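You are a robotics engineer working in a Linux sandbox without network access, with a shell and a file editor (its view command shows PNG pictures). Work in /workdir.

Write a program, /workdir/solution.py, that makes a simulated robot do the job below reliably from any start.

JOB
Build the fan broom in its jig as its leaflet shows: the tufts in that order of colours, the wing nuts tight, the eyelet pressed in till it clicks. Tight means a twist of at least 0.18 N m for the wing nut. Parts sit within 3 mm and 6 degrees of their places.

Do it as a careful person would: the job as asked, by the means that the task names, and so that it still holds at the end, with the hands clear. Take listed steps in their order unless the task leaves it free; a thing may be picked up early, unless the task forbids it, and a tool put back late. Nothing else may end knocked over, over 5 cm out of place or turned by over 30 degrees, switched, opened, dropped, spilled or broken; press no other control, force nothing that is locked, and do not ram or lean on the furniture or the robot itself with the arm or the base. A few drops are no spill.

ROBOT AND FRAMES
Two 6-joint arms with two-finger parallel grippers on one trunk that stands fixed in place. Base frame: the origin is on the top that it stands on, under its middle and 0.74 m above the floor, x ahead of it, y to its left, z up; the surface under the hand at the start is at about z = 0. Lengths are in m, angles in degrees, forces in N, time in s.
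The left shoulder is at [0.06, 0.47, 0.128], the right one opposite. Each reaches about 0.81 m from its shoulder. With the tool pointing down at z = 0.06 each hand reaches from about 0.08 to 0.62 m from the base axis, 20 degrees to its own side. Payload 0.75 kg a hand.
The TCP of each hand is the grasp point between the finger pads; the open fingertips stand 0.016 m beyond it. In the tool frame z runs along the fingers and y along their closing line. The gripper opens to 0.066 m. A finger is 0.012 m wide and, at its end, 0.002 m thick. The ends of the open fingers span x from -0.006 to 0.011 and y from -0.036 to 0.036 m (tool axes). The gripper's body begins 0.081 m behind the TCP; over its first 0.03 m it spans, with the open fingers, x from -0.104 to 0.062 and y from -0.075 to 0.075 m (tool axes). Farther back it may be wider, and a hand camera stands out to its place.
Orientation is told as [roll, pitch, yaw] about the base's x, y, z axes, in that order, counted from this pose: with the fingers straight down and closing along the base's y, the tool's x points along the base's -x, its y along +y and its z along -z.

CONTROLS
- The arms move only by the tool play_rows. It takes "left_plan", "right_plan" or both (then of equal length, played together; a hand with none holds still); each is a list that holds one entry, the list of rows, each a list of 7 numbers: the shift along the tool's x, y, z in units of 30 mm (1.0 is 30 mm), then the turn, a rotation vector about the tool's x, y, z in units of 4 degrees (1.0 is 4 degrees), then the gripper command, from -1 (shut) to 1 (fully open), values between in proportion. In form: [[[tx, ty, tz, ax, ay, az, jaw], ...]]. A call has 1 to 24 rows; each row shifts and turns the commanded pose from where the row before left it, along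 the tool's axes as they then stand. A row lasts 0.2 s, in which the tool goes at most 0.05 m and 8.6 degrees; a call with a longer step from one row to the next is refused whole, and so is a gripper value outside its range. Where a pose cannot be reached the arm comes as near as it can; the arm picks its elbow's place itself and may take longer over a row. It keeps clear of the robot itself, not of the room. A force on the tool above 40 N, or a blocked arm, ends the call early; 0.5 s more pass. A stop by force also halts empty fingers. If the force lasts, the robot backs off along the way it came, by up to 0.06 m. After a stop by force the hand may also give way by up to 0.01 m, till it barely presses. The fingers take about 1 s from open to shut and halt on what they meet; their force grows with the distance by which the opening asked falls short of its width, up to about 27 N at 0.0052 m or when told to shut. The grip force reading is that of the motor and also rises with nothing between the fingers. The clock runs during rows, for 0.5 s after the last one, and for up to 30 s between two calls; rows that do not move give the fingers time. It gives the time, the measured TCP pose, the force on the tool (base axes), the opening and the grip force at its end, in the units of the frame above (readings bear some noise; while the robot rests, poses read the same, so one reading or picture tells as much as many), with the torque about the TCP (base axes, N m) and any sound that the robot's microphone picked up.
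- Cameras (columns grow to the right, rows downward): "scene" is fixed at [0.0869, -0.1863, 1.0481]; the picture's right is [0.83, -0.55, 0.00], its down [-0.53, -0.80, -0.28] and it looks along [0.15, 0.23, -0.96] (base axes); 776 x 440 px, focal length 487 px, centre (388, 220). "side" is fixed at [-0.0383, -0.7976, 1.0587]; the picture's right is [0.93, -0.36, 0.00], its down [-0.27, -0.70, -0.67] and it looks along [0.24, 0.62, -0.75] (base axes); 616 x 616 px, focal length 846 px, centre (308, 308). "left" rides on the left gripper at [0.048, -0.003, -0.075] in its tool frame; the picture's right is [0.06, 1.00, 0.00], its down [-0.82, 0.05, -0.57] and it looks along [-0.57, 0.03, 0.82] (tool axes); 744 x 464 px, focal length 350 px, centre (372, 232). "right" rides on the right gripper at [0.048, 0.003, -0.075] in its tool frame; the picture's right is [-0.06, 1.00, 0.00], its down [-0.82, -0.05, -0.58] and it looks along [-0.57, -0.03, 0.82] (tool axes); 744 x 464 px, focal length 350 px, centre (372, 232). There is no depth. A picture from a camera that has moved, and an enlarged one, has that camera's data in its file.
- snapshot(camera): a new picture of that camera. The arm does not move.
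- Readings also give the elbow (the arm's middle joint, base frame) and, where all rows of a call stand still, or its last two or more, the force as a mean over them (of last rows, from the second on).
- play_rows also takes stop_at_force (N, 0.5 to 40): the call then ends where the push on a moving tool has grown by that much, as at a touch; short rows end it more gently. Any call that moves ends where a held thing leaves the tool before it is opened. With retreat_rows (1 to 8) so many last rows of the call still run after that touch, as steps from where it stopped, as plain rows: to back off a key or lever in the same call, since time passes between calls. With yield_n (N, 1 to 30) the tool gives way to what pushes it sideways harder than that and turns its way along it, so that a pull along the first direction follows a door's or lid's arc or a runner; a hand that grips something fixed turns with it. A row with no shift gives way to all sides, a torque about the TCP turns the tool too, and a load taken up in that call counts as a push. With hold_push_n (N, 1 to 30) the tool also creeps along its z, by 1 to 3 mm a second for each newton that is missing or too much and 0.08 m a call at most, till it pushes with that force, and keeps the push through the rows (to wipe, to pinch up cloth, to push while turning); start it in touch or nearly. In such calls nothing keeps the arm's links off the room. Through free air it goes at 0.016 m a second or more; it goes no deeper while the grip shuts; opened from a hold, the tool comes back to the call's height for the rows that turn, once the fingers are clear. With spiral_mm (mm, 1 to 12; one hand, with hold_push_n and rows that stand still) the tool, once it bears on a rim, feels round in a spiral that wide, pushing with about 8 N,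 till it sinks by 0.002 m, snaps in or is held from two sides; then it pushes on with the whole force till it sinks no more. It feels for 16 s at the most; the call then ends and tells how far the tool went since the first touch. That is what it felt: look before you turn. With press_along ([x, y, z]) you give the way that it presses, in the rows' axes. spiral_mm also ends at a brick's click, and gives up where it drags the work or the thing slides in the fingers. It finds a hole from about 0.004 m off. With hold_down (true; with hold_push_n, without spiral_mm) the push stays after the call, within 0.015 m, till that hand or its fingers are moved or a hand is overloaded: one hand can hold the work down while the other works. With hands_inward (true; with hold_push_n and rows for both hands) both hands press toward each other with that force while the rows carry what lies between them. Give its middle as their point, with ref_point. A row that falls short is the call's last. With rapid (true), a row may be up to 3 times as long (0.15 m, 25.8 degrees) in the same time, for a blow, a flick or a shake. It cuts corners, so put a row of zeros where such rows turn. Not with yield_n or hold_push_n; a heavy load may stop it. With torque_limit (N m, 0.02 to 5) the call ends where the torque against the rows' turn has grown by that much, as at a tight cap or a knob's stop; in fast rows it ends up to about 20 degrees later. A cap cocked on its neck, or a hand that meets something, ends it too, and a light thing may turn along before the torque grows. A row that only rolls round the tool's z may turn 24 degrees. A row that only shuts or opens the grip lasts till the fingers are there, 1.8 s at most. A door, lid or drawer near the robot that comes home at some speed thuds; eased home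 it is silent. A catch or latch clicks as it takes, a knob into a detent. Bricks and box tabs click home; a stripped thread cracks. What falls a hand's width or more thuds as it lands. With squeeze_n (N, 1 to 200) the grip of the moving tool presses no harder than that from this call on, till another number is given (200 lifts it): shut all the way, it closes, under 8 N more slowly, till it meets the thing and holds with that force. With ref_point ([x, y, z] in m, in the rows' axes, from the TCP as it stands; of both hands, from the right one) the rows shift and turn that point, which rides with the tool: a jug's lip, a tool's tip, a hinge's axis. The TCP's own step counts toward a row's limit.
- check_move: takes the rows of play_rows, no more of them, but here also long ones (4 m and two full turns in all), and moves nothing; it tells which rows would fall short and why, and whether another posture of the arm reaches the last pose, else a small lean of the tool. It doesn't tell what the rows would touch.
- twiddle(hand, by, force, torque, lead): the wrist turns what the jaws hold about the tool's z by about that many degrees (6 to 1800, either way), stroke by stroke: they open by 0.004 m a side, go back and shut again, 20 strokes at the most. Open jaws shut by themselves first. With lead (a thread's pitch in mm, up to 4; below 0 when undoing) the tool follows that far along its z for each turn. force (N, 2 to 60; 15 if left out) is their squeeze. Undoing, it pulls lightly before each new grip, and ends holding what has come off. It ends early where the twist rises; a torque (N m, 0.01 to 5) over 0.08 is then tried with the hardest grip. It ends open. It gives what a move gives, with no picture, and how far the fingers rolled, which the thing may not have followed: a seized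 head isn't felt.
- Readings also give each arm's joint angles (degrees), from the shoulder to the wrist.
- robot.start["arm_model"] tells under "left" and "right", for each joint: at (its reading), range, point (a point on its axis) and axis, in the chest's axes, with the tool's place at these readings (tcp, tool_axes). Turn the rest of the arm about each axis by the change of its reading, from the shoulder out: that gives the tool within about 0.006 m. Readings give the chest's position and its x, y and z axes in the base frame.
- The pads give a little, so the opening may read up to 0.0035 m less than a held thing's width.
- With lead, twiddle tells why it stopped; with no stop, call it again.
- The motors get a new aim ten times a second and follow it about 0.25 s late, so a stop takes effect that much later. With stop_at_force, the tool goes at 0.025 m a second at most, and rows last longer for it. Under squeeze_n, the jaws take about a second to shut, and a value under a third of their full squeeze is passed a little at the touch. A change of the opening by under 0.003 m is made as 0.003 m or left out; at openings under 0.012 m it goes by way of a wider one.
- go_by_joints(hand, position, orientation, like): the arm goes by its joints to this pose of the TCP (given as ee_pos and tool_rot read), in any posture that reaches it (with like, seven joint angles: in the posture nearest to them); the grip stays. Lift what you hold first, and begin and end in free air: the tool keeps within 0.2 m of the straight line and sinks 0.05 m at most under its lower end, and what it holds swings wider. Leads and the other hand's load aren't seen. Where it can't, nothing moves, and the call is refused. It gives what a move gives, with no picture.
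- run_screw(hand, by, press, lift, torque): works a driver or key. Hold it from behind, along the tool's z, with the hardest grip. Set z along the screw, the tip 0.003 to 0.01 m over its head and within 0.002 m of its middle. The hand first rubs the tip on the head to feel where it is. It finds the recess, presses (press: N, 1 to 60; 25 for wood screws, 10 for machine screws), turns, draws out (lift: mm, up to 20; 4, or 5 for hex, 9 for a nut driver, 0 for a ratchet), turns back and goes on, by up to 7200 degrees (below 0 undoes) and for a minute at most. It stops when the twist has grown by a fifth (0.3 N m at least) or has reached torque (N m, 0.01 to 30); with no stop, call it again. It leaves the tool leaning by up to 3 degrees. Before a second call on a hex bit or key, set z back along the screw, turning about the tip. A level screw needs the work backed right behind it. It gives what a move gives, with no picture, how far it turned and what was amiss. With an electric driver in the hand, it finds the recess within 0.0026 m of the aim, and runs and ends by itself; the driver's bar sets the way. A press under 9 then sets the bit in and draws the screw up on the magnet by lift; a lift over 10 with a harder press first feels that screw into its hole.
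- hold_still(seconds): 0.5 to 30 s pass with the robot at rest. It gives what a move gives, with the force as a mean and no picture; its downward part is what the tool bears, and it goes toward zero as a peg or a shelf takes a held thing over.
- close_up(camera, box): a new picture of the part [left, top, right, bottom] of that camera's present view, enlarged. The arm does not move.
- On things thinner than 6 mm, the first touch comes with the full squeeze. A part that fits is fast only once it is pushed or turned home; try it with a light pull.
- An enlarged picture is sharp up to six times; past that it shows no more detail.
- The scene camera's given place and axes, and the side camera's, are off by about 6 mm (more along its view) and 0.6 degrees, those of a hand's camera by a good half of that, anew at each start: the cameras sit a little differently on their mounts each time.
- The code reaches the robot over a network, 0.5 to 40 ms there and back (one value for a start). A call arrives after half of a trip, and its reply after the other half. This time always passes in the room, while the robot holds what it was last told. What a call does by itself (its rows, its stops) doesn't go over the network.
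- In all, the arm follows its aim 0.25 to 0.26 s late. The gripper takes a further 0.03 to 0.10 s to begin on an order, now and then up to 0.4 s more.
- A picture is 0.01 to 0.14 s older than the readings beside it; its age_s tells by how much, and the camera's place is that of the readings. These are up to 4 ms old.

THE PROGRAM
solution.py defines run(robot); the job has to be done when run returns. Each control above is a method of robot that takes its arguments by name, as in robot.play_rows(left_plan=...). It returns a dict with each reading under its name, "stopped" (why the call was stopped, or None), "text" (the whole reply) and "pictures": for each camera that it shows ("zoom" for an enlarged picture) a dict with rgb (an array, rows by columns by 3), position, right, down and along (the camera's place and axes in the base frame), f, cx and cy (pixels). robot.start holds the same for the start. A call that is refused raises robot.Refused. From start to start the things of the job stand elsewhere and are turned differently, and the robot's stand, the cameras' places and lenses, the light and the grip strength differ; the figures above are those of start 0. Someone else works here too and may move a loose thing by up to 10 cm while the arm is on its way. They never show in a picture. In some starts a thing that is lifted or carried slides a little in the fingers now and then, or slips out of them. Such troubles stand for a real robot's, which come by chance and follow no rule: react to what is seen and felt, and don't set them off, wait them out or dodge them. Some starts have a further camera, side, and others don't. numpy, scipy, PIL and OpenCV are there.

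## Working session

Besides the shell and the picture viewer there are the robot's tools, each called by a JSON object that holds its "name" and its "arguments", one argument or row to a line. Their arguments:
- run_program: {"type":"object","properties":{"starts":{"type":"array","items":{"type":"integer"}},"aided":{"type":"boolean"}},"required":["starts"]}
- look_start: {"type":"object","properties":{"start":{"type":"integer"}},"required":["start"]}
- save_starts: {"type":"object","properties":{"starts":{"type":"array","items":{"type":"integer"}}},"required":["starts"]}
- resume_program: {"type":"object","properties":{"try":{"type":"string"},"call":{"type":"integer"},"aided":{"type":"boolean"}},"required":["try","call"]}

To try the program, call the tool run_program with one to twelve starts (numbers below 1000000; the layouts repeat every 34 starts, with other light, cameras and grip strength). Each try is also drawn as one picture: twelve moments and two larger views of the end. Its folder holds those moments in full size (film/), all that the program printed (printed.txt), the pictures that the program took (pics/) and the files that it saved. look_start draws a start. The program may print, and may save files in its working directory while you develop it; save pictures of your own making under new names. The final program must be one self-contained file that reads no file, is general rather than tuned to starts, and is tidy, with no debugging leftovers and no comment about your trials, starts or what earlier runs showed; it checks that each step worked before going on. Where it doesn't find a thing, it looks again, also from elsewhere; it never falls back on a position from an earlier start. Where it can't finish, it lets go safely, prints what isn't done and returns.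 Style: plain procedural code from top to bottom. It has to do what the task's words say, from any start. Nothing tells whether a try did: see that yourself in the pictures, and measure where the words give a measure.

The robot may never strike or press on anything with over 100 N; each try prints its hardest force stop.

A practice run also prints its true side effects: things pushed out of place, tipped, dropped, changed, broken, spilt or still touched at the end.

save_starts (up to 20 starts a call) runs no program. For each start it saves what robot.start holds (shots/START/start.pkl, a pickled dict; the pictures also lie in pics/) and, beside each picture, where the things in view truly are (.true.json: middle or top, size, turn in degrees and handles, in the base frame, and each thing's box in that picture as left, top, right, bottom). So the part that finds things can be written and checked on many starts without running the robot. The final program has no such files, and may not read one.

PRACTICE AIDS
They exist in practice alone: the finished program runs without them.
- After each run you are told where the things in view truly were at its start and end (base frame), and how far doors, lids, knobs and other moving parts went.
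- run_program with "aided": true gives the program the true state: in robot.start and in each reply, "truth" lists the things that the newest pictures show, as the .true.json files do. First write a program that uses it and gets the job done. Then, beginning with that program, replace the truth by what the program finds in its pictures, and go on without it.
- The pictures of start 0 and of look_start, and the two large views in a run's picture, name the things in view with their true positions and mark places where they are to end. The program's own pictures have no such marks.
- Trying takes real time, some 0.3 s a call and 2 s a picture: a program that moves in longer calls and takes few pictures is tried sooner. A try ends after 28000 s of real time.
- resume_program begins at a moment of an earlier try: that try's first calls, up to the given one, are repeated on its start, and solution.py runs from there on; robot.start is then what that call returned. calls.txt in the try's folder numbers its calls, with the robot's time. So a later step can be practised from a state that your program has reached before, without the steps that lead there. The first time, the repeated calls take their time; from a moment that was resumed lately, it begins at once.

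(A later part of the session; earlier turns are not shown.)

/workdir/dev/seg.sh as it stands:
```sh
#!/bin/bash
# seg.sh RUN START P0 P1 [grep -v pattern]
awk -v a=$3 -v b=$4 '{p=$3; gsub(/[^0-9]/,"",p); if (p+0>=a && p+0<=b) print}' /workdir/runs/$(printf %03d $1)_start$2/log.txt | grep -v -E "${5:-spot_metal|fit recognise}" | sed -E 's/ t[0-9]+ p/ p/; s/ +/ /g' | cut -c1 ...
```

{"name": "run_program", "arguments": {
  "starts": [0,3,7,17,22,29],
  "aided": true
}}

```text
start 0: the program ran to its end; ended at 678 s after 709 calls; force stops 0; side effects: none; picture: runs/047_start0/film.png
truly, at the start (base frame, m): green bound tuft middle [0.311, 0.245, 0.007], turned 174.0 degrees; red bound tuft middle [0.452, 0.36, 0.007], turned -94.0 degrees; yellow bound tuft middle [0.131, 0.218, 0.007], turned 93.0 degrees; blue bound tuft middle [0.389, 0.374, 0.007], turned -90.0 degrees; yellow bound tuft middle [0.545, 0.387, 0.007], turned -101.0 degrees; red bound tuft middle [0.277, 0.397, 0.007], turned -91.0 degrees; green bound tuft middle [0.335, 0.374, 0.007], turned -90.0 degrees; clamp bar middle [0.251, -0.31, 0.005], turned -88.0 degrees; washer middle [0.46, -0.105, 0.013], turned -90.0 degrees; washer middle [0.46, -0.16, 0.013], turned -90.0 degrees; washer middle [0.459, -0.205, 0.013], turned -94.0 degrees; wing nut middle [0.135, 0.074, 0.007], turned 103.0 degrees; wing nut middle [0.411, -0.309, 0.007], turned -142.0 degrees; wing nut middle [0.189, -0.013, 0.007], turned 151.0 degrees; hanging eyelet middle [0.316, -0.199, 0.011], turned 12.0 degrees; broom stock middle [0.335, -0.025, 0.033], turned -90.0 degrees
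truly, at the end (base frame, m): green bound tuft middle [0.489, 0.416, 0.007], turned 31.0 degrees; red bound tuft middle [0.264, 0.122, 0.027], turned -67.0 degrees; yellow bound tuft middle [0.377, 0.135, 0.031], turned -95.0 degrees; blue bound tuft middle [0.339, 0.137, 0.027], turned -92.0 degrees; yellow bound tuft middle [0.298, 0.133, 0.027], turned -77.0 degrees; red bound tuft middle [0.409, 0.121, 0.027], turned -115.0 degrees; green bound tuft middle [0.335, 0.374, 0.007], turned -90.0 degrees; clamp bar middle [0.251, -0.31, 0.005], turned -88.0 degrees; washer middle [0.46, -0.105, 0.013], turned -90.0 degrees; washer middle [0.46, -0.16, 0.013], turned -90.0 degrees; washer middle [0.459, -0.205, 0.013], turned -94.0 degrees; wing nut middle [0.135, 0.074, 0.007], turned 103.0 degrees; wing nut middle [0.411, -0.309, 0.007], turned -142.0 degrees; wing nut middle [0.189, -0.013, 0.007], turned 151.0 degrees; hanging eyelet middle [0.316, -0.199, 0.011], turned 12.0 degrees; top flange middle [0.325, -0.64, 0.009], turned -90.0 degrees
capped

start 3: the program ran to its end; ended at 1196 s after 1153 calls; force stops 0; side effects: none; picture: runs/047_start3/film.png
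truly, at the start (base frame, m): green bound tuft middle [0.281, 0.274, 0.007], turned -90.0 degrees; red bound tuft middle [0.399, 0.271, 0.007], turned -97.0 degrees; yellow bound tuft middle [0.093, -0.085, 0.007], turned 86.0 degrees; blue bound tuft middle [0.325, 0.134, 0.007], turned 12.0 degrees; yellow bound tuft middle [0.576, 0.371, 0.007], turned -90.0 degrees; red bound tuft middle [0.107, 0.233, 0.007], turned -78.0 degrees; green bound tuft middle [0.207, 0.293, 0.007], turned -97.0 degrees; clamp bar middle [0.341, -0.495, 0.005], turned 106.0 degrees; washer middle [0.46, -0.205, 0.013], turned -90.0 degrees; washer middle [0.462, -0.264, 0.013], turned -94.0 degrees; washer middle [0.46, -0.315, 0.013], turned -90.0 degrees; wing nut middle [0.419, -0.38, 0.007], turned -62.0 degrees; wing nut middle [0.165, -0.124, 0.007], turned -119.0 degrees; wing nut middle [0.014, -0.256, 0.007], turned 100.0 degrees; hanging eyelet middle [0.24, -0.314, 0.011], turned -49.0 degrees; broom stock middle [0.335, -0.125, 0.033], turned -90.0 degrees
truly, at the end (base frame, m): green bound tuft middle [0.232, 0.099, 0.02], turned -54.0 degrees; red bound tuft middle [0.25, 0.042, 0.029], turned -47.0 degrees; yellow bound tuft middle [0.372, 0.034, 0.027], turned -103.0 degrees; blue bound tuft middle [0.331, 0.04, 0.027], turned -88.0 degrees; yellow bound tuft middle [0.295, 0.033, 0.027], turned -76.0 degrees; red bound tuft middle [0.404, 0.024, 0.027], turned -112.0 degrees; green bound tuft middle [0.23, 0.003, 0.027], turned -54.0 degrees; clamp bar middle [0.341, -0.495, 0.005], turned 106.0 degrees; washer middle [0.46, -0.205, 0.013], turned -90.0 degrees; washer middle [0.462, -0.264, 0.013], turned -94.0 degrees; washer middle [0.46, -0.315, 0.013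], turned -90.0 degrees; wing nut middle [0.419, -0.38, 0.007], turned -62.0 degrees; wing nut middle [0.165, -0.124, 0.007], turned -119.0 degrees; wing nut middle [0.014, -0.256, 0.007], turned 100.0 degrees; hanging eyelet middle [0.24, -0.314, 0.011], turned -49.0 degrees; broom stock middle [0.335, -0.125, 0.033], turned -89.0 degrees
capped

start 7: the program ran to its end; ended at 757 s after 809 calls; force stops 0; side effects: none; picture: runs/047_start7/film.png
truly, at the start (base frame, m): green bound tuft middle [0.177, 0.045, 0.007], turned 48.0 degrees; red bound tuft middle [0.462, 0.324, 0.007], turned -96.0 degrees; yellow bound tuft middle [0.098, 0.296, 0.007], turned -40.0 degrees; blue bound tuft middle [0.331, 0.171, 0.007], turned -6.0 degrees; yellow bound tuft middle [0.645, 0.307, 0.007], turned -99.0 degrees; red bound tuft middle [0.308, 0.35, 0.007], turned -74.0 degrees; green bound tuft middle [0.39, 0.305, 0.007], turned -89.0 degrees; clamp bar middle [0.35, -0.363, 0.005], turned 5.0 degrees; washer middle [0.51, -0.155, 0.013], turned -90.0 degrees; washer middle [0.51, -0.21, 0.013], turned -90.0 degrees; washer middle [0.51, -0.265, 0.013], turned -90.0 degrees; wing nut middle [0.481, -0.367, 0.007], turned -13.0 degrees; wing nut middle [0.247, -0.337, 0.007], turned -149.0 degrees; wing nut middle [0.217, -0.155, 0.007], turned -168.0 degrees; hanging eyelet middle [0.56, -0.291, 0.011], turned -120.0 degrees; broom stock middle [0.385, -0.075, 0.033], turned -90.0 degrees
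truly, at the end (base frame, m): green bound tuft middle [0.282, 0.055, 0.031], turned -55.0 degrees; red bound tuft middle [0.316, 0.073, 0.027], turned -68.0 degrees; yellow bound tuft middle [0.444, 0.107, 0.029], turned -109.0 degrees; blue bound tuft middle [0.386, 0.087, 0.027], turned -89.0 degrees; yellow bound tuft middle [0.35, 0.084, 0.027], turned -78.0 degrees; red bound tuft middle [0.461, 0.071, 0.027], turned -116.0 degrees; green bound tuft middle [0.493, 0.052, 0.027], turned -127.0 degrees; clamp bar middle [0.35, -0.363, 0.005], turned 5.0 degrees; washer middle [0.51, -0.155, 0.013], turned -90.0 degrees; washer middle [0.51, -0.21, 0.013], turned -90.0 degrees; washer middle [0.51, -0.265, 0.013], turned -90.0 degrees; wing nut middle [0.481, -0.367, 0.007], turned -13.0 degrees; wing nut middle [0.247, -0.337, 0.007], turned -149.0 degrees; wing nut middle [0.217, -0.155, 0.007], turned -168.0 degrees; hanging eyelet middle [0.56, -0.291, 0.011], turned -120.0 degrees; broom stock middle [0.385, -0.075, 0.033], turned -91.0 degrees
capped

start 17: the program ran to its end; ended at 762 s after 756 calls; force stops 0; side effects: none; picture: runs/047_start17/film.png
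truly, at the start (base frame, m): green bound tuft middle [0.412, 0.13, 0.007], turned 161.0 degrees; red bound tuft middle [0.5, 0.275, 0.007], turned -91.0 degrees; yellow bound tuft middle [0.194, -0.142, 0.007], turned 88.0 degrees; blue bound tuft middle [0.439, 0.274, 0.007], turned -90.0 degrees; yellow bound tuft middle [0.623, 0.274, 0.007], turned -21.0 degrees; red bound tuft middle [0.177, 0.225, 0.007], turned -6.0 degrees; green bound tuft middle [0.341, 0.276, 0.007], turned -121.0 degrees; clamp bar middle [0.312, -0.466, 0.005], turned -86.0 degrees; washer middle [0.51, -0.205, 0.013], turned -90.0 degrees; washer middle [0.51, -0.25, 0.013], turned -89.0 degrees; washer middle [0.51, -0.315, 0.013], turned -90.0 degrees; wing nut middle [0.108, 0.032, 0.007], turned 5.0 degrees; wing nut middle [0.115, -0.236, 0.007], turned 36.0 degrees; wing nut middle [0.271, -0.312, 0.007], turned -31.0 degrees; hanging eyelet middle [0.434, -0.382, 0.011], turned -109.0 degrees; broom stock middle [0.385, -0.125, 0.033], turned -90.0 degrees
truly, at the end (base frame, m): green bound tuft middle [0.488, 0.005, 0.027], turned -125.0 degrees; red bound tuft middle [0.458, 0.024, 0.027], turned -114.0 degrees; yellow bound tuft middle [0.42, 0.034, 0.027], turned -101.0 degrees; blue bound tuft middle [0.384, 0.037, 0.027], turned -90.0 degrees; yellow bound tuft middle [0.35, 0.034, 0.027], turned -80.0 degrees; red bound tuft middle [0.31, 0.021, 0.027], turned -64.0 degrees; green bound tuft middle [0.28, 0.004, 0.027], turned -54.0 degrees; clamp bar middle [0.312, -0.466, 0.005], turned -86.0 degrees; washer middle [0.51, -0.205, 0.013], turned -90.0 degrees; washer middle [0.51, -0.25, 0.013], turned -89.0 degrees; washer middle [0.51, -0.315, 0.013], turned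 -90.0 degrees; wing nut middle [0.108, 0.032, 0.007], turned 5.0 degrees; wing nut middle [0.115, -0.236, 0.007], turned 36.0 degrees; wing nut middle [0.271, -0.312, 0.007], turned -31.0 degrees; hanging eyelet middle [0.434, -0.382, 0.011], turned -109.0 degrees; broom stock middle [0.384, -0.125, 0.033], turned -90.0 degrees
capped

start 22: the program ran to its end; ended at 1060 s after 1106 calls; force stops 0; side effects: none; picture: runs/047_start22/film.png
truly, at the start (base frame, m): green bound tuft middle [0.333, 0.318, 0.007], turned -92.0 degrees; red bound tuft middle [0.477, 0.441, 0.007], turned 95.0 degrees; yellow bound tuft middle [0.124, 0.153, 0.007], turned -142.0 degrees; blue bound tuft middle [0.404, 0.399, 0.007], turned -92.0 degrees; yellow bound tuft middle [0.614, 0.351, 0.007], turned 50.0 degrees; red bound tuft middle [0.272, 0.359, 0.007], turned -93.0 degrees; green bound tuft middle [0.319, 0.182, 0.007], turned -177.0 degrees; clamp bar middle [0.296, -0.413, 0.005], turned -94.0 degrees; washer middle [0.51, -0.155, 0.013], turned -90.0 degrees; washer middle [0.511, -0.216, 0.013], turned -87.0 degrees; washer middle [0.513, -0.261, 0.013], turned -91.0 degrees; wing nut middle [0.193, -0.206, 0.007], turned -78.0 degrees; wing nut middle [0.109, -0.074, 0.007], turned 159.0 degrees; wing nut middle [0.455, -0.336, 0.007], turned -169.0 degrees; hanging eyelet middle [0.167, -0.018, 0.011], turned -90.0 degrees; broom stock middle [0.385, -0.075, 0.033], turned -90.0 degrees
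truly, at the end (base frame, m): green bound tuft middle [0.28, 0.054, 0.027], turned -54.0 degrees; red bound tuft middle [0.313, 0.073, 0.027], turned -67.0 degrees; yellow bound tuft middle [0.421, 0.084, 0.027], turned -102.0 degrees; blue bound tuft middle [0.364, 0.116, 0.031], turned -80.0 degrees; yellow bound tuft middle [0.345, 0.083, 0.027], turned -76.0 degrees; red bound tuft middle [0.457, 0.074, 0.028], turned -114.0 degrees; green bound tuft middle [0.488, 0.054, 0.027], turned -126.0 degrees; clamp bar middle [0.296, -0.413, 0.005], turned -94.0 degrees; washer middle [0.51, -0.155, 0.013], turned -90.0 degrees; washer middle [0.511, -0.216, 0.013], turned -87.0 degrees; washer middle [0.513, -0.261, 0.013], turned -91.0 degrees; wing nut middle [0.193, -0.206, 0.007], turned -78.0 degrees; wing nut middle [0.109, -0.074, 0.007], turned 159.0 degrees; wing nut middle [0.455, -0.336, 0.007], turned -169.0 degrees; hanging eyelet middle [0.167, -0.018, 0.011], turned -90.0 degrees; broom stock middle [0.385, -0.075, 0.033], turned -90.0 degrees
capped

start 29: the program ran to its end; ended at 1047 s after 1089 calls; force stops 0; side effects: none; picture: runs/047_start29/film.png
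truly, at the start (base frame, m): green bound tuft middle [0.331, 0.424, 0.007], turned -90.0 degrees; red bound tuft middle [0.511, 0.531, 0.007], turned -76.0 degrees; yellow bound tuft middle [0.045, 0.22, 0.007], turned 113.0 degrees; blue bound tuft middle [0.502, 0.34, 0.007], turned -80.0 degrees; yellow bound tuft middle [0.614, 0.435, 0.007], turned -80.0 degrees; red bound tuft middle [0.186, 0.356, 0.007], turned -97.0 degrees; green bound tuft middle [0.418, 0.392, 0.007], turned -97.0 degrees; clamp bar middle [0.439, -0.373, 0.005], turned 5.0 degrees; washer middle [0.51, -0.055, 0.013], turned -90.0 degrees; washer middle [0.508, -0.114, 0.013], turned -94.0 degrees; washer middle [0.51, -0.165, 0.013], turned -90.0 degrees; wing nut middle [0.211, 0.207, 0.007], turned -143.0 degrees; wing nut middle [0.285, -0.148, 0.007], turned -4.0 degrees; wing nut middle [0.076, -0.065, 0.007], turned -86.0 degrees; hanging eyelet middle [0.139, -0.052, 0.011], turned 153.0 degrees; broom stock middle [0.385, 0.025, 0.033], turned -90.0 degrees
truly, at the end (base frame, m): green bound tuft middle [0.493, 0.156, 0.027], turned -126.0 degrees; red bound tuft middle [0.312, 0.172, 0.027], turned -65.0 degrees; yellow bound tuft middle [0.351, 0.193, 0.027], turned -81.0 degrees; blue bound tuft middle [0.386, 0.188, 0.027], turned -91.0 degrees; yellow bound tuft middle [0.424, 0.184, 0.027], turned -103.0 degrees; red bound tuft middle [0.459, 0.171, 0.027], turned -115.0 degrees; green bound tuft middle [0.282, 0.155, 0.027], turned -55.0 degrees; clamp bar middle [0.439, -0.373, 0.005], turned 5.0 degrees; washer middle [0.51, -0.055, 0.013], turned -90.0 degrees; washer middle [0.508, -0.114, 0.013], turned -94.0 degrees; washer middle [0.51, -0.165, 0.013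], turned -90.0 degrees; wing nut middle [0.21, 0.011, 0.01], turned 62.0 degrees; wing nut middle [0.285, -0.148, 0.007], turned -4.0 degrees; wing nut middle [0.076, -0.065, 0.007], turned -86.0 degrees; hanging eyelet middle [0.139, -0.052, 0.011], turned 153.0 degrees; broom stock middle [0.385, 0.025, 0.033], turned -91.0 degrees
capped
```

```bash
cd /workdir; MAX=1500 python3 dev/sum.py 47; for s in 0 3 7 17 22 29; do echo == $s; grep -E "DROP|inspect" runs/047_start$s/log.txt | sed -E 's/ t[0-9]+ p/ p/; s/ +/ /g' | cut -c1-130; done
```

```text
== 0 S BL@20+ YL@29+ YL@38+ RL@47{drop 1 -59 193}{dropped}SI RL@53{drop 2 12 183}{dropped}SI{no plan ([313, 157, 29], 7, 6)}{red tuft lies where no hand can take it}SI{no plan ([312, 157, 29], 7, 6)}{red tuft lies where no hand can take it}SI Rl(18)@65 RL@70{drop 3 -43 211}{dropped}SI RL@76+ RL@85+ GL@94{drop 1 86 212}{dropped}SI GL(16)@100?{no plan ([403, 180, 25], -13, 0)}{green tuft lies where no hand can take it}SI GL(15)@104? GL(37)@105? GL(18)@106? GL(31)@107?{no plan ([402, 178, 23], -16, 0)}{green tuft lies where no hand can take it}SI GL(15)@114? GL(45)@115{drop 2 -5 218}{dropped}SI Gl(18)@121? GL(26)@122{fingers missed green tuft} GL(27)@124{fingers missed green tuft} GL@126? GL(21)@127{fingers missed green tuft} Gl(24)@129 real 680 s
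== 3 S BL@25+ YL@34+ YL@43+ RL@52{drop 1 -82 216}{dropped}SI RL@58~{drop 2 61 174}{dropped}SI RL@64{drop 3 -17 171}{dropped}SI Rl(14)@70 RR@75+ RL@84+ GL@93{drop 1 -7 102}{dropped}SI GR@100{drop 2 -62 116}{dropped}-SI- GR@106{drop 3 -60 110}{dropped}-SI- GL@112+ GL@121{drop 1 39 169}{dropped}SI GR@127{drop 2 -63 168}{dropped}SI{no plan ([261, 59, 28], 35, 10)}{green tuft lies where no hand can take it}SI{no plan ([261, 60, 29], 36, 10)}{green tuft lies where no hand can take it}s!{green tuft was not found}SI{no plan ([261, 60, 29], 36, 10)}{green tuft lies where no hand can take it}SI{no plan ([261, 60, 28], 36, 10)}{green tuft lies where no hand can take it}s!{green tuft was not found}SI{no plan ([261, 60, 28], 36, 9)}{green tuft lies where no hand can take it}SI{no plan ([260, 60, 28], 36, 9)}{green tuft lies where no hand can take it}s!{green tuft was not found}SI{no plan ([261, 60, 28], 35, 9)}{green tuft lies where no hand can take it} real 1091 s
== 7 S BL@21+ YL@30{yellow tuft was not where it had been seen}SI YL@34+ YL@43+ RL@52{drop 1 -56 111}{dropped}-SI- RL@58{drop 2 5 171}{dropped}SI RL@64{drop 3 -13 122}{dropped}SI RL@70+ RL@79+ GL@88{drop 1 59 217}{dropped}SI GL@94{drop 2 32 172}{dropped}SI GL@100{drop 3 64 193}{dropped}SI GL@106~~+ GL@115{drop 1 51 209}{dropped}SI GL(41)@121{drop 2 23 169}{dropped}SI Gl(17)@127 GL@132- GL@141- GL@150+ real 756 s
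== 17 S Gl@25 BL@30+ YL@39+ YR@48~+ RL@57{drop 1 -24 153}{dropped}SI RL@63{drop 2 -4 117}{dropped}SI RR@69{drop 3 -18 116}{dropped}SI RR@76+ RL@85+ GL@94{drop 1 -82 206}{dropped}SI GL(30)@100{drop 2 64 203}{dropped}SI GL@106{drop 3 27 218}{dropped}SI GL@112~+ GR@121{drop 1 -72 127}{dropped}SI GR@127{drop 2 -80 155}{dropped}SI GR@133+ real 747 s
== 22 S Gl@32 BL@37+ YL@46+ YL@55+ RL@64{drop 1 -56 104}{dropped}-SI RR@71{drop 2 -68 166}{dropped}SI RL@77{drop 3 63 193}{dropped}SI RL@83+ RL@92+ GL@101{drop 1 -24 112}{dropped}SI{no plan ([369, -37, 7], 115, 0)}{green tuft lies where no hand can take it}SI{no plan ([374, 51, 7], -90, 0)}{green tuft lies where no hand can take it}SI{no plan ([419, -39, 7], -55, 0)}{green tuft lies where no hand can take it}SI{no plan ([382, 41, 7], -90, 0)}{green tuft lies where no hand can take it}SI{no plan ([422, -39, 7], -50, 0)}{green tuft lies where no hand can take it}SI{no plan ([384, 41, 7], 90, 0)}{green tuft lies where no hand can take it}SI GL@128{drop 2 57 164}{dropped}SI Gl(14)@134 GR@139{drop 3 -79 109}{dropped}-SI- GR@145+ GL@154<thud>{drop 1 41 116}{dropped}SI GL@160{drop 2 49 150}{dropped}SI Gl(19)@166 GL@171<thud>{left arm did not get there: stopped in row}SI GL@176+ real 964 s
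== 29 S nl(19)@34 BL@39<thud>{left arm did not get there: stopped in row}SI BL@45+ YL@54+ YL@63+ RL@72? RL@73{drop 1 -16 138}{dropped}SI RL@79{drop 2 -81 157}{dropped}SI RL@86{drop 3 6 186}{dropped}SI RL@92+ RL@101+ GL@110{drop 1 -88 210}{dropped}SI GL(39)@116{drop 2 83 216}{dropped}SI GL@122{drop 3 49 169}{dropped}SI GL@128+ GL@137{drop 1 -56 201}{dropped}SI Gl(20)@143?{no plan ([333, 214, 29], 11, 0)}{green tuft lies where no hand can take it}SI{no plan ([333, 215, 28], 8, 12)}{green tuft lies where no hand can take it}SI{no plan ([333, 215, 28], 7, 10)}{green tuft lies where no hand can take it}SI{no plan ([333, 215, 28], 7, 10)}{green tuft lies where no hand can take it}SI{no plan ([333, 215, 28], 7, 9)}{green tuft lies where no hand can take it}SI{no plan ([333, 215, 28], 7, 10)}{green tuft lies where no hand can take it}SI{no plan ([333, 215, 28], 7, 9)}{green tuft lies where no hand can take it}SI Gl(31)@171 GL@176{drop 2 -40 133}{dropped}SI GL@182- real 997 s
== 0
[325 p50] DROPPED TROUBLE drop 1 -59 193
[335 p53] inspect ([258, 161, 28], 3, 12) [-0.19 -0.06 0.98] [('err', [-1, 1, 1], -87.0, 4)] cpu 3.8
[356 p56] DROPPED TROUBLE drop 2 12 183
[366 p59] inspect ([313, 157, 29], 7, 6) [ 0.01 -0.1 0.99] [('err', [-1, 2, 0], -83.0, 6)] cpu 3.4
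[375 p62] inspect ([312, 157, 29], 7, 6) [-0.01 -0.11 0.99] [('err', [-1, 2, 0], -83.0, 6)] cpu 3.5
[384 p65] inspect ([312, 157, 30], 7, 7) [-0.04 -0.11 0.99] [('err', [-1, 2, 0], -83.0, 6)] cpu 3.2
[427 p73] DROPPED TROUBLE drop 3 -43 211
[437 p76] inspect ([292, 156, 41], 87, 16) [-0.07 -0.26 0.96] [('err', [-1, 2, 0], -1.0, 162)] cpu 3.2
[479 p85] DROPTEST red tuft None 3
[548 p97] DROPPED TROUBLE drop 1 86 212
[558 p100] inspect ([405, 184, 25], -12, 18) [ 0.25 -0.17 0.95] [('err', [-2, 2, -2], -104.0, 8)] cpu 3.7
[570 p104] inspect ([405, 184, 25], -15, 11) [-0.08 -0.17 0.98] [('err', [-2, 2, -2], -104.0, 8)] cpu 3.9
[600 p114] inspect ([404, 184, 25], -14, 9) [ 0.05 -0.15 0.99] [('err', [-2, 2, -1], -104.0, 8)] cpu 4.0
[623 p118] DROPPED TROUBLE drop 2 -5 218
[633 p121] inspect ([311, 167, 29], 4, 10) [-0.07 -0.16 0.98] [('err', [-2, 2, 1], -85.0, 10)] cpu 3.6
[709 p134] DROPTEST green tuft the fingers missed the green tuft 2
== 3
[405 p55] DROPPED TROUBLE drop 1 -82 216
[415 p58] inspect ([260, 77, 25], 22, 10) [-0.11 -0.14 0.98] [('err', [-1, 2, 0], -67.0, 8)] cpu 3.8
[434 p61] DROPPED TROUBLE drop 2 61 174
[444 p64] inspect ([393, 51, 46], 43, 10) [ 0.06 -0.16 0.99] [('err', [-2, 4, 0], -47.0, 17)] cpu 3.0
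[462 p67] DROPPED TROUBLE drop 3 -17 171
[472 p70] inspect ([321, 38, 36], 8, 14) [-0.09 -0.22 0.97] [('err', [-1, 3, 1], -81.0, 13)] cpu 3.4
[594 p84] DROPTEST red tuft None 3
[669 p96] DROPPED TROUBLE drop 1 -7 102
[684 p100] inspect ([328, -36, 38], -50, 0) [0. 0. 1.] [('err', [-2, 3, -3], -140.0, 1)] cpu 3.7
[704 p103] DROPPED TROUBLE drop 2 -62 116
[717 p106] inspect ([277, -32, 38], -55, 0) [0. 0. 1.] [('err', [-2, 3, -3], -145.0, 1)] cpu 4.0
[738 p109] DROPPED TROUBLE drop 3 -60 110
[750 p112] inspect ([274, -27, 38], -61, 0) [0. 0. 1.] [('err', [-1, 4, -3], -151.0, 1)] cpu 3.7
[789 p121] DROPTEST green tuft None 3
[810 p124] DROPPED TROUBLE drop 1 39 169
[820 p127] inspect ([311, 24, 41], 4, 15) [ 0.07 -0.26 0.96] [('err', [-1, 3, 0], -87.0, 15)] cpu 3.0
[841 p130] DROPPED TROUBLE drop 2 -63 168
[853 p133] inspect ([261, 59, 28], 35, 10) [-0.07 -0.16 0.99] [('err', [-2, 2, 0], -54.0, 9)] cpu 3.7
[862 p136] inspect ([261, 60, 29], 36, 10) [ 0.07 -0.15 0.99] [('err', [-2, 3, 1], -54.0, 9)] cpu 3.7
[953 p165] inspect ([261, 60, 29], 36, 10) [ 0.07 -0.15 0.99] [('err', [-2, 3, 1], -54.0, 9)] cpu 3.6
[962 p168] inspect ([261, 60, 28], 36, 10) [ 0.08 -0.15 0.98] [('err', [-2, 3, 0], -54.0, 9)] cpu 3.5
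[1053 p197] inspect ([261, 60, 28], 36, 9) [-0.01 -0.15 0.99] [('err', [-2, 3, 0], -54.0, 9)] cpu 3.5
[1062 p200] inspect ([260, 60, 28], 36, 9) [-0.01 -0.15 0.99] [('err', [-2, 3, 0], -54.0, 9)] cpu 3.7
[1153 p229] inspect ([261, 60, 28], 35, 9) [-0.06 -0.15 0.99] [('err', [-2, 3, 0], -54.0, 9)] cpu 3.6
[1153 p229] DROPTEST green tuft the green tuft lies where no hand can take it 2
== 7
[190 p34] inspect ([582, 298, 7], -9, 0) [0. 0. 1.] [('err', [-5, 1, 0], -99.0, 0)] cpu 3.5
[328 p55] DROPPED TROUBLE drop 1 -56 111
[338 p58] inspect ([325, 22, 38], -49, 0) [0. 0. 1.] [('err', [-4, 1, -2], -139.0, 0)] cpu 3.6
[357 p61] DROPPED TROUBLE drop 2 5 171
[368 p64] inspect ([429, 65, 40], -30, 8) [ 0.05 -0.13 0.99] [('err', [-4, 1, 5], -121.0, 165)] cpu 3.6
[387 p67] DROPPED TROUBLE drop 3 -13 122
[397 p70] inspect ([374, 5, 48], -70, 10) [ 0.05 -0.17 0.98] [('err', [-3, 1, -1], -161.0, 36)] cpu 3.4
[437 p79] DROPTEST red tuft None 3
[505 p91] DROPPED TROUBLE drop 1 59 217
[515 p94] inspect ([449, 125, 38], 132, 0) [0. 0. 1.] [('err', [-3, 1, -2], 42.0, 0)] cpu 3.6
[536 p97] DROPPED TROUBLE drop 2 32 172
[546 p100] inspect ([412, 86, 41], -88, 8) [0.15 0.01 0.99] [('err', [102, 6, 2], 2.0, 0)] cpu 3.2
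[563 p103] DROPPED TROUBLE drop 3 64 193
[573 p106] inspect ([442, 108, 38], 147, 0) [0. 0. 1.] [('err', [-3, 2, -5], 57.0, 70)] cpu 3.6
[615 p115] DROPTEST green tuft None 3
[634 p118] DROPPED TROUBLE drop 1 51 209
[644 p121] inspect ([406, 137, 27], -10, 9) [ 0.01 -0.16 0.99] [('err', [-4, 1, 0], -100.0, 8)] cpu 3.9
[663 p124] DROPPED TROUBLE drop 2 23 169
[673 p127] inspect ([404, 102, 33], -13, 13) [ 0.03 -0.22 0.98] [('err', [-4, 2, -1], -103.0, 11)] cpu 3.4
[809 p159] DROPTEST green tuft None 2
== 17
[346 p60] DROPPED TROUBLE drop 1 -24 153
[356 p63] inspect ([207, 31, 7], -42, 0) [0. 0. 1.] [('err', [-1, -1, 0], -133.0, 180)] cpu 3.5
[374 p66] DROPPED TROUBLE drop 2 -4 117
[385 p69] inspect ([397, -23, 38], -6, 0) [0. 0. 1.] [('err', [0, -1, 0], -96.0, 178)] cpu 3.7
[407 p72] DROPPED TROUBLE drop 3 -18 116
[425 p76] inspect ([387, -41, 44], -48, 7) [-0.01 -0.12 0.99] [('err', [0, -1, 0], -138.0, 168)] cpu 2.9
[464 p85] DROPTEST red tuft None 3
[524 p97] DROPPED TROUBLE drop 1 -82 206
[534 p100] inspect ([314, 74, 26], 15, 8) [-0.02 -0.14 0.99] [('err', [-1, 0, 1], -75.0, 8)] cpu 3.9
[553 p103] DROPPED TROUBLE drop 2 64 203
[564 p106] inspect ([446, 61, 38], 66, 0) [0. 0. 1.] [('err', [0, 0, -2], -24.0, 1)] cpu 3.9
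[586 p109] DROPPED TROUBLE drop 3 27 218
[596 p112] inspect ([409, 77, 42], 78, 1) [-0.01 -0.02 1. ] [('err', [0, 0, 1], -12.0, 3)] cpu 3.0
[637 p121] DROPTEST green tuft None 3
[677 p124] DROPPED TROUBLE drop 1 -72 127
[687 p127] inspect ([317, -17, 38], -45, 0) [0. 0. 1.] [('err', [1, -1, -3], -135.0, 1)] cpu 3.3
[705 p130] DROPPED TROUBLE drop 2 -80 155
[717 p133] inspect ([303, 15, 38], -34, 0) [0. 0. 1.] [('err', [-1, -1, -2], -124.0, 0)] cpu 3.1
[756 p142] DROPTEST green tuft None 2
== 22
[491 p67] DROPPED TROUBLE drop 1 -56 104
[507 p71] inspect ([364, -56, 35], 98, 15) [ 0.14 -0.21 0.97] [('err', [6, 0, 0], 7.0, 12)] cpu 3.3
[526 p74] DROPPED TROUBLE drop 2 -68 166
[538 p77] inspect ([325, 49, 19], 129, 0) [0. 0. 1.] [('err', [7, 0, 0], 40.0, 179)] cpu 3.8
[559 p80] DROPPED TROUBLE drop 3 63 193
[571 p83] inspect ([488, 98, 28], 152, 10) [0.07 0.16 0.99] [('err', [7, -1, 2], 64.0, 169)] cpu 3.6
[612 p92] DROPTEST red tuft None 3
[677 p104] DROPPED TROUBLE drop 1 -24 112
[689 p107] inspect ([369, -37, 7], 115, 0) [0. 0. 1.] [('err', [-118, -80, -34], -165.0, 164)]
[702 p110] inspect ([374, 51, 7], -90, 0) [0. 0. 1.] [('err', [-12, 30, -34], -165.0, 164)]
[715 p113] inspect ([419, -39, 7], -55, 0) [0. 0. 1.] [('err', [23, -30, -34], -165.0, 164)]
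[732 p117] inspect ([382, 41, 7], -90, 0) [0. 0. 1.] [('err', [-5, 20, -34], -165.0, 164)]
[745 p120] inspect ([422, -39, 7], -50, 0) [0. 0. 1.] [('err', [23, -26, -34], -165.0, 164)]
[762 p124] inspect ([384, 41, 7], 90, 0) [0. 0. 1.] [('err', [-107, 20, -34], -165.0, 164)]
[778 p128] inspect ([396, 7, 56], -77, 17) [-0.06 -0.28 0.96] [('err', [6, -1, 0], -165.0, 164)]
[799 p131] DROPPED TROUBLE drop 2 57 164
[809 p134] inspect ([449, 73, 34], -21, 12) [-0.08 -0.19 0.98] [('err', [7, -2, -1], -109.0, 167)] cpu 3.4
[894 p142] DROPPED TROUBLE drop 3 -79 109
[906 p145] inspect ([314, 16, 27], 36, 2) [-0.01 0.03 1. ] [('err', [7, -1, 2], -54.0, 180)] cpu 3.7
[948 p154] DROPTEST green tuft None 3
[975 p157] DROPPED TROUBLE drop 1 41 116
[986 p160] inspect ([434, 29, 38], 67, 0) [0. 0. 1.] [('err', [6, -1, -3], -22.0, 1)] cpu 3.5
[1007 p163] DROPPED TROUBLE drop 2 49 150
[1017 p166] inspect ([401, 81, 37], -10, 13) [-0.06 -0.22 0.97] [('err', [7, -2, -1], -99.0, 15)] cpu 3.4
[1067 p176] inspect ([349, 356, 7], -145, 0) [0. 0. 1.] [('err', [6, -2, 0], 127.0, 180)]
[1106 p185] DROPTEST green tuft None 2
== 29
[322 p45] inspect ([511, 257, 7], 11, 0) [0. 0. 1.] [('err', [6, -5, 0], -78.0, 0)] cpu 3.3
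[499 p76] DROPPED TROUBLE drop 1 -16 138
[509 p79] inspect ([350, 138, 37], 20, 8) [ 0.04 -0.14 0.99] [('err', [4, -2, -1], -69.0, 7)] cpu 3.6
[528 p82] DROPPED TROUBLE drop 2 -81 157
[541 p86] inspect ([301, 232, 19], 94, 0) [0. 0. 1.] [('err', [4, 0, 4], 5.0, 6)] cpu 3.7
[558 p89] DROPPED TROUBLE drop 3 6 186
[568 p92] inspect ([397, 164, 51], 103, 16) [ 0.1 -0.25 0.96] [('err', [5, -2, -1], 13.0, 14)] cpu 3.4
[610 p101] DROPTEST red tuft None 3
[763 p113] DROPPED TROUBLE drop 1 -88 210
[773 p116] inspect ([319, 228, 26], 21, 8) [ 0.01 -0.14 0.99] [('err', [5, -2, 0], -67.0, 172)] cpu 3.7
[795 p119] DROPPED TROUBLE drop 2 83 216
[806 p122] inspect ([484, 233, 40], -156, 17) [0.15 0.25 0.96] [('err', [50, -95, 26], -63.0, 166)] cpu 3.0
[827 p125] DROPPED TROUBLE drop 3 49 169
[837 p128] inspect ([433, 168, 38], 57, 0) [0. 0. 1.] [('err', [5, -2, -2], -31.0, 180)] cpu 3.2
[879 p137] DROPTEST green tuft None 3
[901 p140] DROPPED TROUBLE drop 1 -56 201
[911 p143] inspect ([333, 215, 28], 9, 16) [ 0.21 -0.17 0.96] [('err', [5, -2, 0], -82.0, 9)] cpu 3.3
[923 p147] inspect ([333, 215, 28], 8, 12) [ 0.14 -0.17 0.98] [('err', [5, -2, 0], -82.0, 9)] cpu 3.7
[935 p151] inspect ([333, 215, 28], 7, 10) [ 0.01 -0.17 0.99] [('err', [5, -2, 0], -82.0, 9)] cpu 3.4
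[947 p155] inspect ([333, 215, 28], 7, 10) [-0. -0.17 0.99] [('err', [5, -2, 0], -82.0, 9)] cpu 3.4
[959 p159] inspect ([333, 215, 28], 7, 9) [ 0.04 -0.16 0.99] [('err', [5, -2, 0], -82.0, 9)] cpu 3.2
[971 p163] inspect ([333, 215, 28], 7, 10) [-0.03 -0.17 0.99] [('err', [5, -2, 1], -82.0, 9)] cpu 3.5
[983 p167] inspect ([333, 215, 28], 7, 9) [-0. -0.16 0.99] [('err', [5, -2, 0], -82.0, 9)] cpu 3.4
[995 p171] inspect ([333, 215, 28], 9, 19) [ 0.28 -0.15 0.95] [('err', [5, -2, 1], -82.0, 9)] cpu 3.3
[1040 p179] DROPPED TROUBLE drop 2 -40 133
[1050 p182] inspect ([345, 139, 38], -173, 0) [0. 0. 1.] [('err', [2, -1, -2], 98.0, 1)] cpu 3.4
[1089 p191] DROPTEST green tuft dropped 2
```

```bash
cd /workdir; W=170 dev/seg.sh 47 0 121 134 | head -50; cd dev; COLS=3 S=0.55 python3 show.py 47 0 119 120 121 122 123 125 >/dev/null
```

```text
[633 p121] fit_both [319. 177. 7.] -> [307. 179. 12.] 0.16
[633 p121] fit_both [318. 171. 7.] -> [311. 167. 29.] 0.98
[633 p121] fit_both [313. 168. 19.] -> [311. 167. 29.] 0.96
[633 p121] fit_both [311. 166. 29.] -> [311. 166. 30.] 0.96
[633 p121] fit_both [306. 166. 40.] -> [311. 166. 30.] 0.97
[633 p121] fit_both [303. 166. 50.] -> [308. 162. 43.] 0.25
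[633 p121] fit_both [303. 153. 7.] -> [306. 151. 11.] 0.25
[633 p121] fit_both [308. 161. 19.] -> [311. 166. 30.] 0.96
[633 p121] fit_both [311. 163. 29.] -> [311. 166. 30.] 0.96
[633 p121] fit_both [313. 168. 40.] -> [311. 166. 30.] 0.96
[633 p121] fit_both [316. 173. 50.] -> [311. 166. 30.] 0.98
[633 p121] inspect ([311, 167, 29], 4, 10) [-0.07 -0.16 0.98] [('err', [-2, 2, 1], -85.0, 10)] cpu 3.6
[633 p121] plan ===== green tuft ([311, 167, 29], 4, 10) left rest [557. 463.] w13/18 lean 20,18 cost 18 cpu 2.6
[636 p122] fit fit_coloured tuft 0.98 64 [ 1.4 2.2 1.4 -0.2 -0.1 -2.9]
[636 p122] fit fit_coloured tuft 0.98 61 [0.5 0.9 1.8 0.1 0. 0.2]
[636 p122] find_again ([312, 165, 31], 2, 0)
[636 p122] pick False width 66.0
[636 p122] plan ===== green tuft ([312, 165, 31], 2, 0) left seat w13/18 lean 15,15 cost 26
[639 p123] fit fit_coloured tuft 0.94 64 [ 1.5 1.3 1. -0.4 -0. -2.5]
[639 p123] fit fit_coloured tuft 0.93 64 [ 0.5 0.4 1. -0.4 -0. 0.5]
[639 p123] find_again ([312, 166, 32], 3, 0)
[641 p124] fit pick tuft 0.94 67 [-0.3 -0.8 -0.6 -0.4 -0. 0.2]
[650 p124] pick TROUBLE the fingers missed the green tuft
[650 p124] bring TROUBLE the fingers missed the green tuft
[650 p124] plan ===== green tuft ([312, 166, 32], 3, 0) left seat w13/18 lean 16,15 cost 27
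[653 p125] fit fit_coloured tuft 0.95 56 [ 2.3 1. 1.1 -0.3 -0. -2.4]
[653 p125] fit fit_coloured tuft 0.95 55 [ 1.3 0.2 1.3 -0.2 -0. 0.2]
[653 p125] find_again ([314, 166, 33], 3, 0)
[656 p126] fit pick tuft 0.94 67 [-0.3 -1.3 -1.5 -0.2 -0. 0.5]
[662 p126] STOP stopped in row 1 (left hand): the held thing left the tool; the commanded pose is now the measured one ['play_rows', 'play', 'jaws']
[666 p126] pick TROUBLE the fingers missed the green tuft
[666 p126] bring TROUBLE the fingers missed the green tuft
[666 p126] plan ===== green tuft ([314, 166, 33], 3, 0) left seat w13/18 lean 12,12 cost 9
[669 p127] fit fit_coloured tuft 0.94 46 [ 2.9 -2.4 -0.9 -0.3 0.1 1.6]
[669 p127] fit fit_coloured tuft 0.94 48 [-0.5 -1.2 -1.3 -0.3 0.1 3.9]
[669 p127] find_again ([313, 164, 31], 7, 1)
[669 p127] pick False width 66.0
[669 p127] plan ===== green tuft ([313, 164, 31], 7, 1) left seat w13/18 lean 16,15 cost 21
[672 p128] fit fit_coloured tuft 0.94 67 [ 1.7 0.8 -0.1 -0.4 -0. -1.3]
[672 p128] fit fit_coloured tuft 0.94 67 [ 0.6 -0.3 -0.3 -0.3 -0. -2.8]
[672 p128] find_again ([314, 164, 31], 4, 0)
[676 p129] fit pick tuft 0.92 65 [-0.1 -0.7 -0.7 -0.5 -0.1 -0.3]
[686 p129] pick TROUBLE the fingers missed the green tuft
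[686 p129] bring TROUBLE the fingers missed the green tuft
[686 p129] plan ===== green tuft ([314, 164, 31], 4, 0) left rest [557. 463.] w13/18 lean 18,18 cost 24 cpu 2.9
[689 p130] fit fit_coloured tuft 1.00 62 [ 1.6 2.4 0.4 -0.3 -0. -1.2]
[689 p130] fit fit_coloured tuft 0.98 61 [ 0.6 1.4 0.5 -0.3 -0. 0.1]
[689 p130] find_again ([314, 166, 32], 4, 0)
[691 p131] fit pick tuft 0.97 62 [-0. -0.2 -0.1 -0.3 -0. -0. ]
[700 p132] held ['pick'] [ 0.3 0.1 -4.1] 0.98/1 [('err', [0, 2, 4], 'tilt 4/21')]
```

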